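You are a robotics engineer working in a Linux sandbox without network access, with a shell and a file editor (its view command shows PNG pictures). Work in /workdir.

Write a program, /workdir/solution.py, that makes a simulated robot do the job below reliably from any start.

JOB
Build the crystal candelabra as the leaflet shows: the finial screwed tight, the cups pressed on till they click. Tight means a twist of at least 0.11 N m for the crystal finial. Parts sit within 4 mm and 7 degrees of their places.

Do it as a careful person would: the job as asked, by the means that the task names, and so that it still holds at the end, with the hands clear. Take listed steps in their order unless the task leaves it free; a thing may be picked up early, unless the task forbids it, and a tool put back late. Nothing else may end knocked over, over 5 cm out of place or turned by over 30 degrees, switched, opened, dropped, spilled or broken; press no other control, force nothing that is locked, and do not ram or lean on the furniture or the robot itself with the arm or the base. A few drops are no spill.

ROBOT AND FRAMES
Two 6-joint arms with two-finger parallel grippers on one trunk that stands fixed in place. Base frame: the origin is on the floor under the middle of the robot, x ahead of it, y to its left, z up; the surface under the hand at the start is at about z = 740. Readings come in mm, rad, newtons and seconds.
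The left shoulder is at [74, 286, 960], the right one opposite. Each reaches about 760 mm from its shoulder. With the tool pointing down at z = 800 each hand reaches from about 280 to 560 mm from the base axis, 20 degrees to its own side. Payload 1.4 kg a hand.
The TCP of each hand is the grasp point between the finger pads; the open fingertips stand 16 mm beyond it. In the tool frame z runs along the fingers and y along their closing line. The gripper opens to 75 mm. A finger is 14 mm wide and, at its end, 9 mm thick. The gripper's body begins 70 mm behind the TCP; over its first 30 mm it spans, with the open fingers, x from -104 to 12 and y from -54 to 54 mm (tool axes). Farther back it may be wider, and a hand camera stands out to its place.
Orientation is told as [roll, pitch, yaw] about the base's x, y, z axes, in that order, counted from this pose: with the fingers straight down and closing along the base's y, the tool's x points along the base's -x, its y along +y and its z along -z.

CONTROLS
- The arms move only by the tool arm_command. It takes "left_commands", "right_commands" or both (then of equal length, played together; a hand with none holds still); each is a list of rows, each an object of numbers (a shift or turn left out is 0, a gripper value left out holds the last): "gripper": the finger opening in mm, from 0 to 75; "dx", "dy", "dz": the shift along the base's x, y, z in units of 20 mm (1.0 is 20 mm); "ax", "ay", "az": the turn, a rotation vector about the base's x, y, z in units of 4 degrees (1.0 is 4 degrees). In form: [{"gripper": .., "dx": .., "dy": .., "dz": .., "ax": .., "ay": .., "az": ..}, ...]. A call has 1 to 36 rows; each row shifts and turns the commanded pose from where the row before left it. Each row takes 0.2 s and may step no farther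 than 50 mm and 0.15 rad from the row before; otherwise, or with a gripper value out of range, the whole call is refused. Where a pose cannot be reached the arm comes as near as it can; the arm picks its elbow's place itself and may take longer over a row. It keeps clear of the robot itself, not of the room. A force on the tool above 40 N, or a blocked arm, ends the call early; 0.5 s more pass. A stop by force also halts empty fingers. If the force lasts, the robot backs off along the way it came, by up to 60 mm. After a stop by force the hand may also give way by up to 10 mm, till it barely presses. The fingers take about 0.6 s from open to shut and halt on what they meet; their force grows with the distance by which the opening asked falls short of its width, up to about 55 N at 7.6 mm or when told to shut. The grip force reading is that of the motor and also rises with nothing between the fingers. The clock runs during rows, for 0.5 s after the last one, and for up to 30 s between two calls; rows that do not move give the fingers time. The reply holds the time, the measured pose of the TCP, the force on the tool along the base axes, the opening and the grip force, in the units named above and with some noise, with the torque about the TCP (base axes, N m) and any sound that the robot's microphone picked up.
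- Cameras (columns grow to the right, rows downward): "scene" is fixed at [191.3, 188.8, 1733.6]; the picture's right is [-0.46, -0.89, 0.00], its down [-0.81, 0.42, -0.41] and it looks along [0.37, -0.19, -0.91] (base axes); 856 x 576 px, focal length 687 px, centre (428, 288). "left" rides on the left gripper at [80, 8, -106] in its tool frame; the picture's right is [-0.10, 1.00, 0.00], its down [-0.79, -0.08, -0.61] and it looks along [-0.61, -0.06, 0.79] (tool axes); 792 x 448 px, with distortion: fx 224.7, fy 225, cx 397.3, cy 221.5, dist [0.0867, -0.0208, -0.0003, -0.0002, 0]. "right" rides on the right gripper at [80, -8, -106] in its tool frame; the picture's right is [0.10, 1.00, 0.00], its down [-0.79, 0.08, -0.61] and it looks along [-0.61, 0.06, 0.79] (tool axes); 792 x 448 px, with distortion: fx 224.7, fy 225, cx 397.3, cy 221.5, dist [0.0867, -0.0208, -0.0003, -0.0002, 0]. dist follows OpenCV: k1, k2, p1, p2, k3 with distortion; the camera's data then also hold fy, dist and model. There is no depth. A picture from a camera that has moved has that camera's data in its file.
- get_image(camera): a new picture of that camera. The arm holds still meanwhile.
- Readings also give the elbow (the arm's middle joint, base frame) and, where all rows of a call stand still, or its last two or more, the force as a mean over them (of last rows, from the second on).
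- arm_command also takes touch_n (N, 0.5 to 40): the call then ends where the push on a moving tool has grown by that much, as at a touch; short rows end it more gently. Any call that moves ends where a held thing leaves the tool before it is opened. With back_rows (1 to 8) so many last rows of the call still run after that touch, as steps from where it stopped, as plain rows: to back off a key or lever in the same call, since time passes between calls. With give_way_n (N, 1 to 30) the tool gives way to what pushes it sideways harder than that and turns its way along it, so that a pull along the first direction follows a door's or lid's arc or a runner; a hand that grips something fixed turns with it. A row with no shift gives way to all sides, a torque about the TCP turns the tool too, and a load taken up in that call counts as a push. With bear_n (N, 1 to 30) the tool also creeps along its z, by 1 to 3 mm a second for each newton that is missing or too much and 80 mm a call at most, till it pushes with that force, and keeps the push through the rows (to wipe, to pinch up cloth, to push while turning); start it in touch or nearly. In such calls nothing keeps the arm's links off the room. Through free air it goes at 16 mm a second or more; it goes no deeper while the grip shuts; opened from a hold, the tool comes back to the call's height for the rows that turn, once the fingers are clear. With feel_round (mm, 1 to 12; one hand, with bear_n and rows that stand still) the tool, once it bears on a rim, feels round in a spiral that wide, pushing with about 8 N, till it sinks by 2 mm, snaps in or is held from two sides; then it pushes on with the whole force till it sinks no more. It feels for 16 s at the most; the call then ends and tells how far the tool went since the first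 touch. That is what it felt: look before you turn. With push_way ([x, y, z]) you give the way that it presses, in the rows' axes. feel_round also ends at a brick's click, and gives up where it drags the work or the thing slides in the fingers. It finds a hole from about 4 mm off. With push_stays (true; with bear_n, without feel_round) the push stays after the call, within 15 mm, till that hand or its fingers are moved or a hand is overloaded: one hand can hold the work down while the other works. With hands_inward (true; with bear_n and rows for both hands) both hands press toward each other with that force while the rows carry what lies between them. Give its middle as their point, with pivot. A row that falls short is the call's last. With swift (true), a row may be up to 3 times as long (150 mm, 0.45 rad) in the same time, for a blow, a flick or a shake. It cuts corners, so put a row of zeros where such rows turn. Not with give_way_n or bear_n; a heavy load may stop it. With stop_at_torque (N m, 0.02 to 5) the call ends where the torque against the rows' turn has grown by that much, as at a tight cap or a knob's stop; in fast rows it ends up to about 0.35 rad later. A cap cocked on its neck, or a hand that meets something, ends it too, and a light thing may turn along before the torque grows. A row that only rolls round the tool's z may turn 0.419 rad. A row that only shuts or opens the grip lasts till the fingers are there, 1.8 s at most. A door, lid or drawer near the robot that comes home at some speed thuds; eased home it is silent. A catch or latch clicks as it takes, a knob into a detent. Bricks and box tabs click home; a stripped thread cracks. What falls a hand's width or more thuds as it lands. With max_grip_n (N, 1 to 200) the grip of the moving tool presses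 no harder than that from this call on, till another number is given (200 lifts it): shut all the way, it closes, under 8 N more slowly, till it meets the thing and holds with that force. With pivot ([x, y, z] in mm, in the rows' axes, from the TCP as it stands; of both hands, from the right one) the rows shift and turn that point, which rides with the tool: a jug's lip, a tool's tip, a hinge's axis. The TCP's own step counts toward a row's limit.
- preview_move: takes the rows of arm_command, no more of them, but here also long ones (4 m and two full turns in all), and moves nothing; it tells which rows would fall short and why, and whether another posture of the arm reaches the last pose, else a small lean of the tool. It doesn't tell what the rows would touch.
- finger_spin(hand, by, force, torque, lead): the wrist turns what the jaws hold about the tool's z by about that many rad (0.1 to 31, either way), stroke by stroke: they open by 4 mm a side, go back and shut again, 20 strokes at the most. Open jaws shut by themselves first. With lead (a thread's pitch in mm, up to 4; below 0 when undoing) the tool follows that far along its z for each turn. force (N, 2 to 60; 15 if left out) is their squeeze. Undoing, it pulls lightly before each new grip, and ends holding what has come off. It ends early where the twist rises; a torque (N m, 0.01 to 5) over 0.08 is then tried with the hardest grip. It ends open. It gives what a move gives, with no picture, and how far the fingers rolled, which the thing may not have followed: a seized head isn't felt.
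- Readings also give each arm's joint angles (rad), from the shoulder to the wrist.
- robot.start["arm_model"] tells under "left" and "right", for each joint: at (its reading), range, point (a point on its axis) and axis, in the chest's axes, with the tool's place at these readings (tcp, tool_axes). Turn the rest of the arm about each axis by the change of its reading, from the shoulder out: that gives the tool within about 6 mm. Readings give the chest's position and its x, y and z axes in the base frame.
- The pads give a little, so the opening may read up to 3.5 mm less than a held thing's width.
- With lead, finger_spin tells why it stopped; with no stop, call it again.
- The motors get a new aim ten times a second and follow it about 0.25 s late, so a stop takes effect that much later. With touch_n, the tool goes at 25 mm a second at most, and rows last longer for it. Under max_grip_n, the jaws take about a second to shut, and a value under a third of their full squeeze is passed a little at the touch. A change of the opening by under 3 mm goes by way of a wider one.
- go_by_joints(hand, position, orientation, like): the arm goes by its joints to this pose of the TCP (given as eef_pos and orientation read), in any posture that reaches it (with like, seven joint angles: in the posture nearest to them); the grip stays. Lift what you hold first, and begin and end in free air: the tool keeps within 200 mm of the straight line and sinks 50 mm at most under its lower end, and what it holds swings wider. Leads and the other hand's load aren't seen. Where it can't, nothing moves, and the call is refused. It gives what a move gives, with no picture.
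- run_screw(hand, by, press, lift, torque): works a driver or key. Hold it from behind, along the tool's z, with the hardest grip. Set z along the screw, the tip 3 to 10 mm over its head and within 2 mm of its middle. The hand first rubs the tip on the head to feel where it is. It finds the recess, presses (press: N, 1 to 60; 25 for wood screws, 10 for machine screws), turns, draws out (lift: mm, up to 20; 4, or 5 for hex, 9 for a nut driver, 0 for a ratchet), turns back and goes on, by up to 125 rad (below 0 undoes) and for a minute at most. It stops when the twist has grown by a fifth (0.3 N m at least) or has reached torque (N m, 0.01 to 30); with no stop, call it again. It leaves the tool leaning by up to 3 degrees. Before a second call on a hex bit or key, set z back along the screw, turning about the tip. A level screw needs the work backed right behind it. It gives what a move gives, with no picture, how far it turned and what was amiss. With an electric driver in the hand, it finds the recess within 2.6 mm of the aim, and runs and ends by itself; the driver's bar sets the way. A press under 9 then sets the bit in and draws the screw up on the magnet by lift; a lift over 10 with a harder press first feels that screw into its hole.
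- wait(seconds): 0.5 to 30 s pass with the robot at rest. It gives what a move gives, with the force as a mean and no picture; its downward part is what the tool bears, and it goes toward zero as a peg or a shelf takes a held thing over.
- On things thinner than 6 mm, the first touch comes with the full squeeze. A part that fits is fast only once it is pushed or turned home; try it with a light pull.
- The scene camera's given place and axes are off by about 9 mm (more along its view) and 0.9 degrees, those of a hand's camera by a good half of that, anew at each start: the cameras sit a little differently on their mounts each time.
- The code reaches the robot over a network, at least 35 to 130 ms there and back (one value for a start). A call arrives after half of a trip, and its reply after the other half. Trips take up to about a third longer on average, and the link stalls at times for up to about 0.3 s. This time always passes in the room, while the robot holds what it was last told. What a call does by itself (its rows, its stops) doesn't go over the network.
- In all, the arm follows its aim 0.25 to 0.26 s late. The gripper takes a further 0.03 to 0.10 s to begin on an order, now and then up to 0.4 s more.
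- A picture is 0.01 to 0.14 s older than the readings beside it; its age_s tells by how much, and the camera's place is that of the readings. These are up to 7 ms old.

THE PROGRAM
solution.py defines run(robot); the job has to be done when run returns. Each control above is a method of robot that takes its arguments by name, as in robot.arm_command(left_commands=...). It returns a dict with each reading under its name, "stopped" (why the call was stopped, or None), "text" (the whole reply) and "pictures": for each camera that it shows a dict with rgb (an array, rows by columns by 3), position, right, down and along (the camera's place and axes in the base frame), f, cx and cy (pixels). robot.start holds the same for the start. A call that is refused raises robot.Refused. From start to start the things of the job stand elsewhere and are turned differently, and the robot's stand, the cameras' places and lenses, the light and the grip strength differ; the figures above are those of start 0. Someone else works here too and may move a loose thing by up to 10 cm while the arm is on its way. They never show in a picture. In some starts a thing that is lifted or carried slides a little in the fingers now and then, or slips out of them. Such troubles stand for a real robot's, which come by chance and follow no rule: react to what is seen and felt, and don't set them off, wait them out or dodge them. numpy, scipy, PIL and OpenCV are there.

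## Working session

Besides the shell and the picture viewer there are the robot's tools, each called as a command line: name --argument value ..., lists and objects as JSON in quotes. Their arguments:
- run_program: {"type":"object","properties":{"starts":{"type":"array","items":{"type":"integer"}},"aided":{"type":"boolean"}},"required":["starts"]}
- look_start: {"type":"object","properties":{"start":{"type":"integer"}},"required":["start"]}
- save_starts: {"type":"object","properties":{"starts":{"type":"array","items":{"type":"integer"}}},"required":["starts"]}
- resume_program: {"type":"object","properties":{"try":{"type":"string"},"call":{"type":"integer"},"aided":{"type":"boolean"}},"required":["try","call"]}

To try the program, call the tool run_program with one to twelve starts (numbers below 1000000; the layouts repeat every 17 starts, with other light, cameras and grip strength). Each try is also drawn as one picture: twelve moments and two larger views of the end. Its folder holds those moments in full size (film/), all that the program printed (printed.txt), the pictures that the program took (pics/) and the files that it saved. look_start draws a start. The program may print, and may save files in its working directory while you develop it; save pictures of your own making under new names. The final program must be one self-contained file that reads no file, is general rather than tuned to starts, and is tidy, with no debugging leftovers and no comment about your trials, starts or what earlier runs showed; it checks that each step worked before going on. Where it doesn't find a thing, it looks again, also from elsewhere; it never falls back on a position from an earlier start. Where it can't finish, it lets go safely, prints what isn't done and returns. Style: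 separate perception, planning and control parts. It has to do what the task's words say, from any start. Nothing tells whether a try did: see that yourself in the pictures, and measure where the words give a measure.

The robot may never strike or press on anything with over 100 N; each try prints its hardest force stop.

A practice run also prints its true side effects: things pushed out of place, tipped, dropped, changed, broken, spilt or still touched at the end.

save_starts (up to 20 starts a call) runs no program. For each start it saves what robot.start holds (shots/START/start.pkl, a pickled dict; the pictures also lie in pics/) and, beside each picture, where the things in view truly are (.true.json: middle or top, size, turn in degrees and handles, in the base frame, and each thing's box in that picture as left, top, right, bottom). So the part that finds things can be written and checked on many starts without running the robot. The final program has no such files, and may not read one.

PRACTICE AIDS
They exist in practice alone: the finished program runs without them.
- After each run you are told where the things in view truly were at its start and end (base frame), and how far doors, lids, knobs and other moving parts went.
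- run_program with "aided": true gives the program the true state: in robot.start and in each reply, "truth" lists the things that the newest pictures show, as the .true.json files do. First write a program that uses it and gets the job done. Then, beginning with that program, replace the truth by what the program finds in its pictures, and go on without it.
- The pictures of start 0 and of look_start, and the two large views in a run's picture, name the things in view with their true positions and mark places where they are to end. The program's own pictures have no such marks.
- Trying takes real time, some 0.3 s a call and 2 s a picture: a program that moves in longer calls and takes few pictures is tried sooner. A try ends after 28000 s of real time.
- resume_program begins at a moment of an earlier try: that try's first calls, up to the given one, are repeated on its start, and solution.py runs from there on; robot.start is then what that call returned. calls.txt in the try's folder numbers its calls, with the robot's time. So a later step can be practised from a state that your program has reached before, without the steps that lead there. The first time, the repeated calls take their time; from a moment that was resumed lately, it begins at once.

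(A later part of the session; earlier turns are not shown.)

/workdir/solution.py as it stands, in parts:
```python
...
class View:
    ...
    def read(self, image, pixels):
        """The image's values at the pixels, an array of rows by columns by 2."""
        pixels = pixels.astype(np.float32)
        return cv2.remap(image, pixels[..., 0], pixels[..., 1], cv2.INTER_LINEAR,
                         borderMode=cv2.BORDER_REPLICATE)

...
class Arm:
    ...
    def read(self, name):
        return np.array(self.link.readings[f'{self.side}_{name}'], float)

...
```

View /workdir/tmp/ends_045.png

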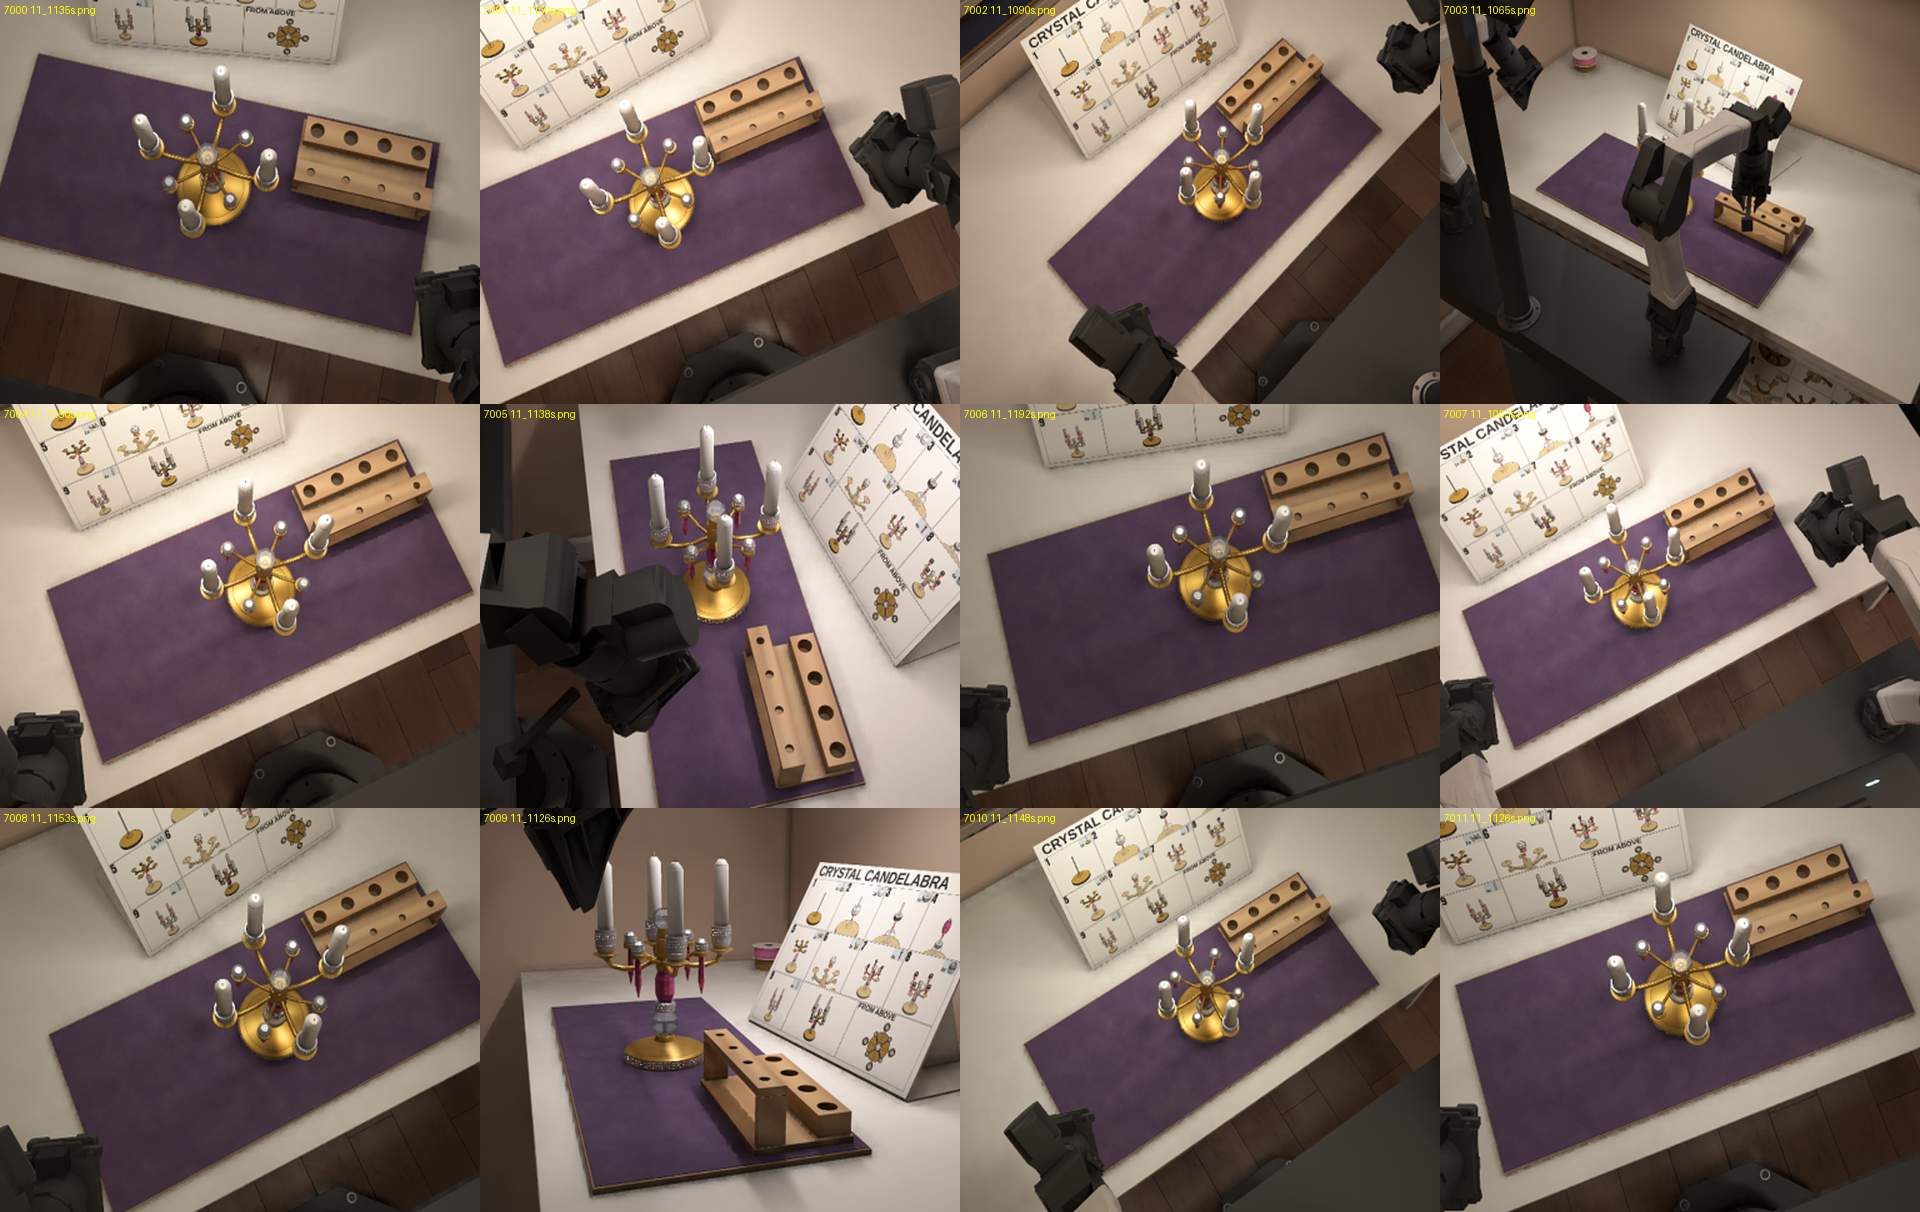

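View /workdir/runs/045_start7002/film.png

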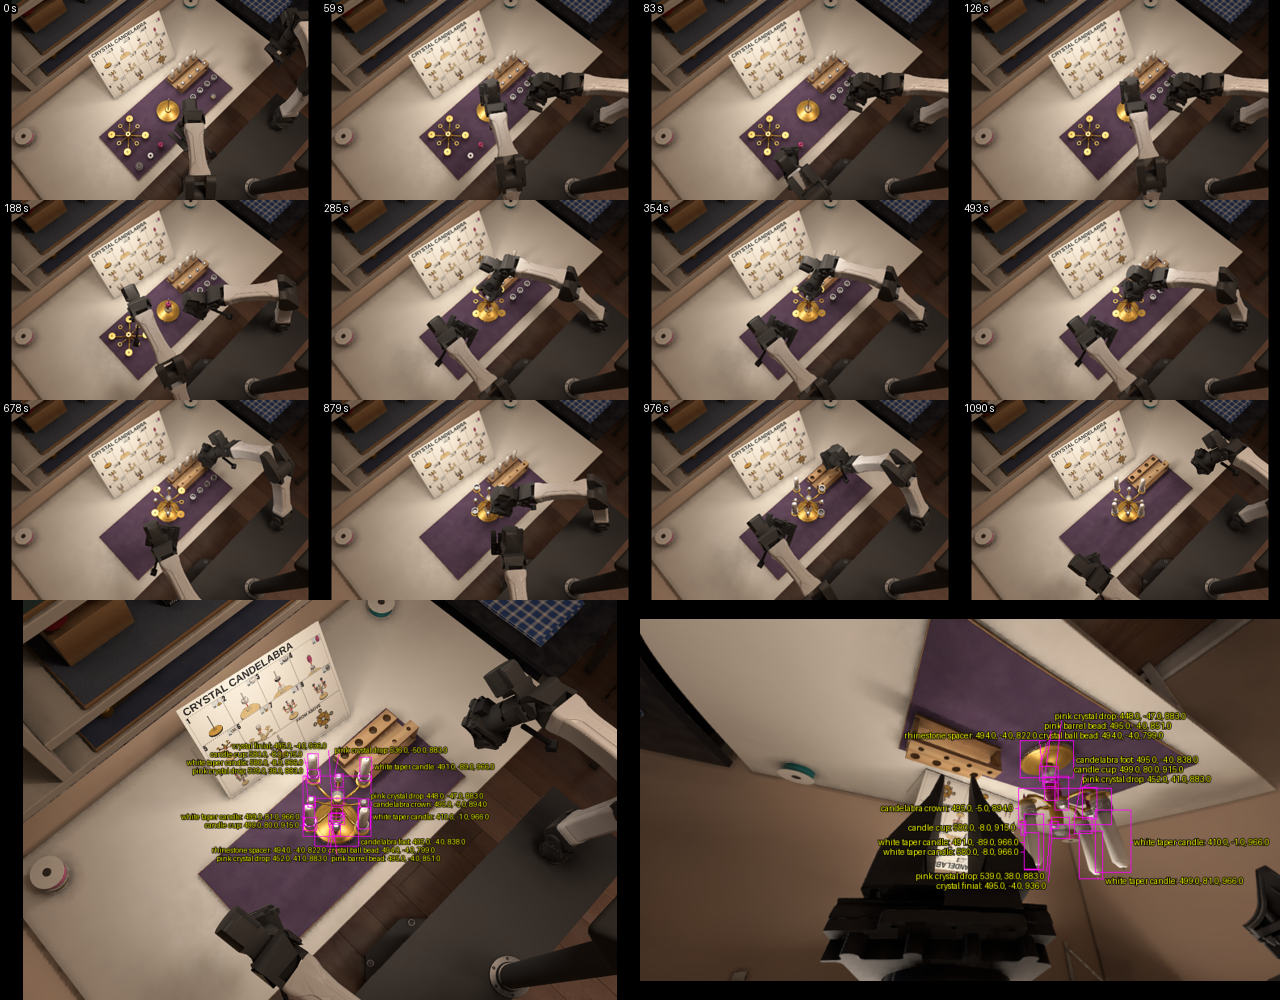

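```bash
cd /workdir; cmp solution.py runs/045_start7000/solution.py && echo identical; python3 -c "import ast;ast.parse(open('solution.py').read());print('parses')"; wc -l solution.py; grep -nE "^(import|from) |open\(|truth|imwrite|\.save\(" solution.py; ls -d runs/04[3-9]*
```

```text
identical
parses
2696 solution.py
8:import itertools
10:import cv2
11:import numpy as np
12:from scipy.spatial import ConvexHull
13:from scipy.spatial.transform import Rotation
runs/043_start600
runs/044_start610
runs/044_start611
runs/044_start612
runs/044_start613
runs/044_start614
runs/044_start615
runs/044_start616
runs/044_start617
runs/045_start7000
runs/045_start7001
runs/045_start7002
runs/045_start7003
runs/045_start7004
runs/045_start7005
runs/045_start7006
runs/045_start7007
runs/045_start7008
runs/045_start7009
runs/045_start7010
runs/045_start7011
```

```bash
cd /workdir; for d in runs/045_start70*; do echo "== $d"; tail -n 6 $d/printed.txt; done
```

```text
== runs/045_start7000
The candelabra is built.
== runs/045_start7001
A step did not work: the candle cup has been moved.
The candelabra is built.
== runs/045_start7002
A step did not work: the left hand stopped: stopped in row 6 (left hand): the held thing left the tool; the commanded pose is now the measured one.
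The candelabra is built.
== runs/045_start7003
The candelabra is built.
== runs/045_start7004
The candelabra is built.
== runs/045_start7005
The candelabra is built.
== runs/045_start7006
The candelabra is built.
== runs/045_start7007
A step did not work: the candle cup has been moved.
A step did not work: the candle cup has been moved.
The candelabra is built.
== runs/045_start7008
The candelabra is built.
== runs/045_start7009
The candelabra is built.
== runs/045_start7010
The candelabra is built.
== runs/045_start7011
The candelabra is built.
```

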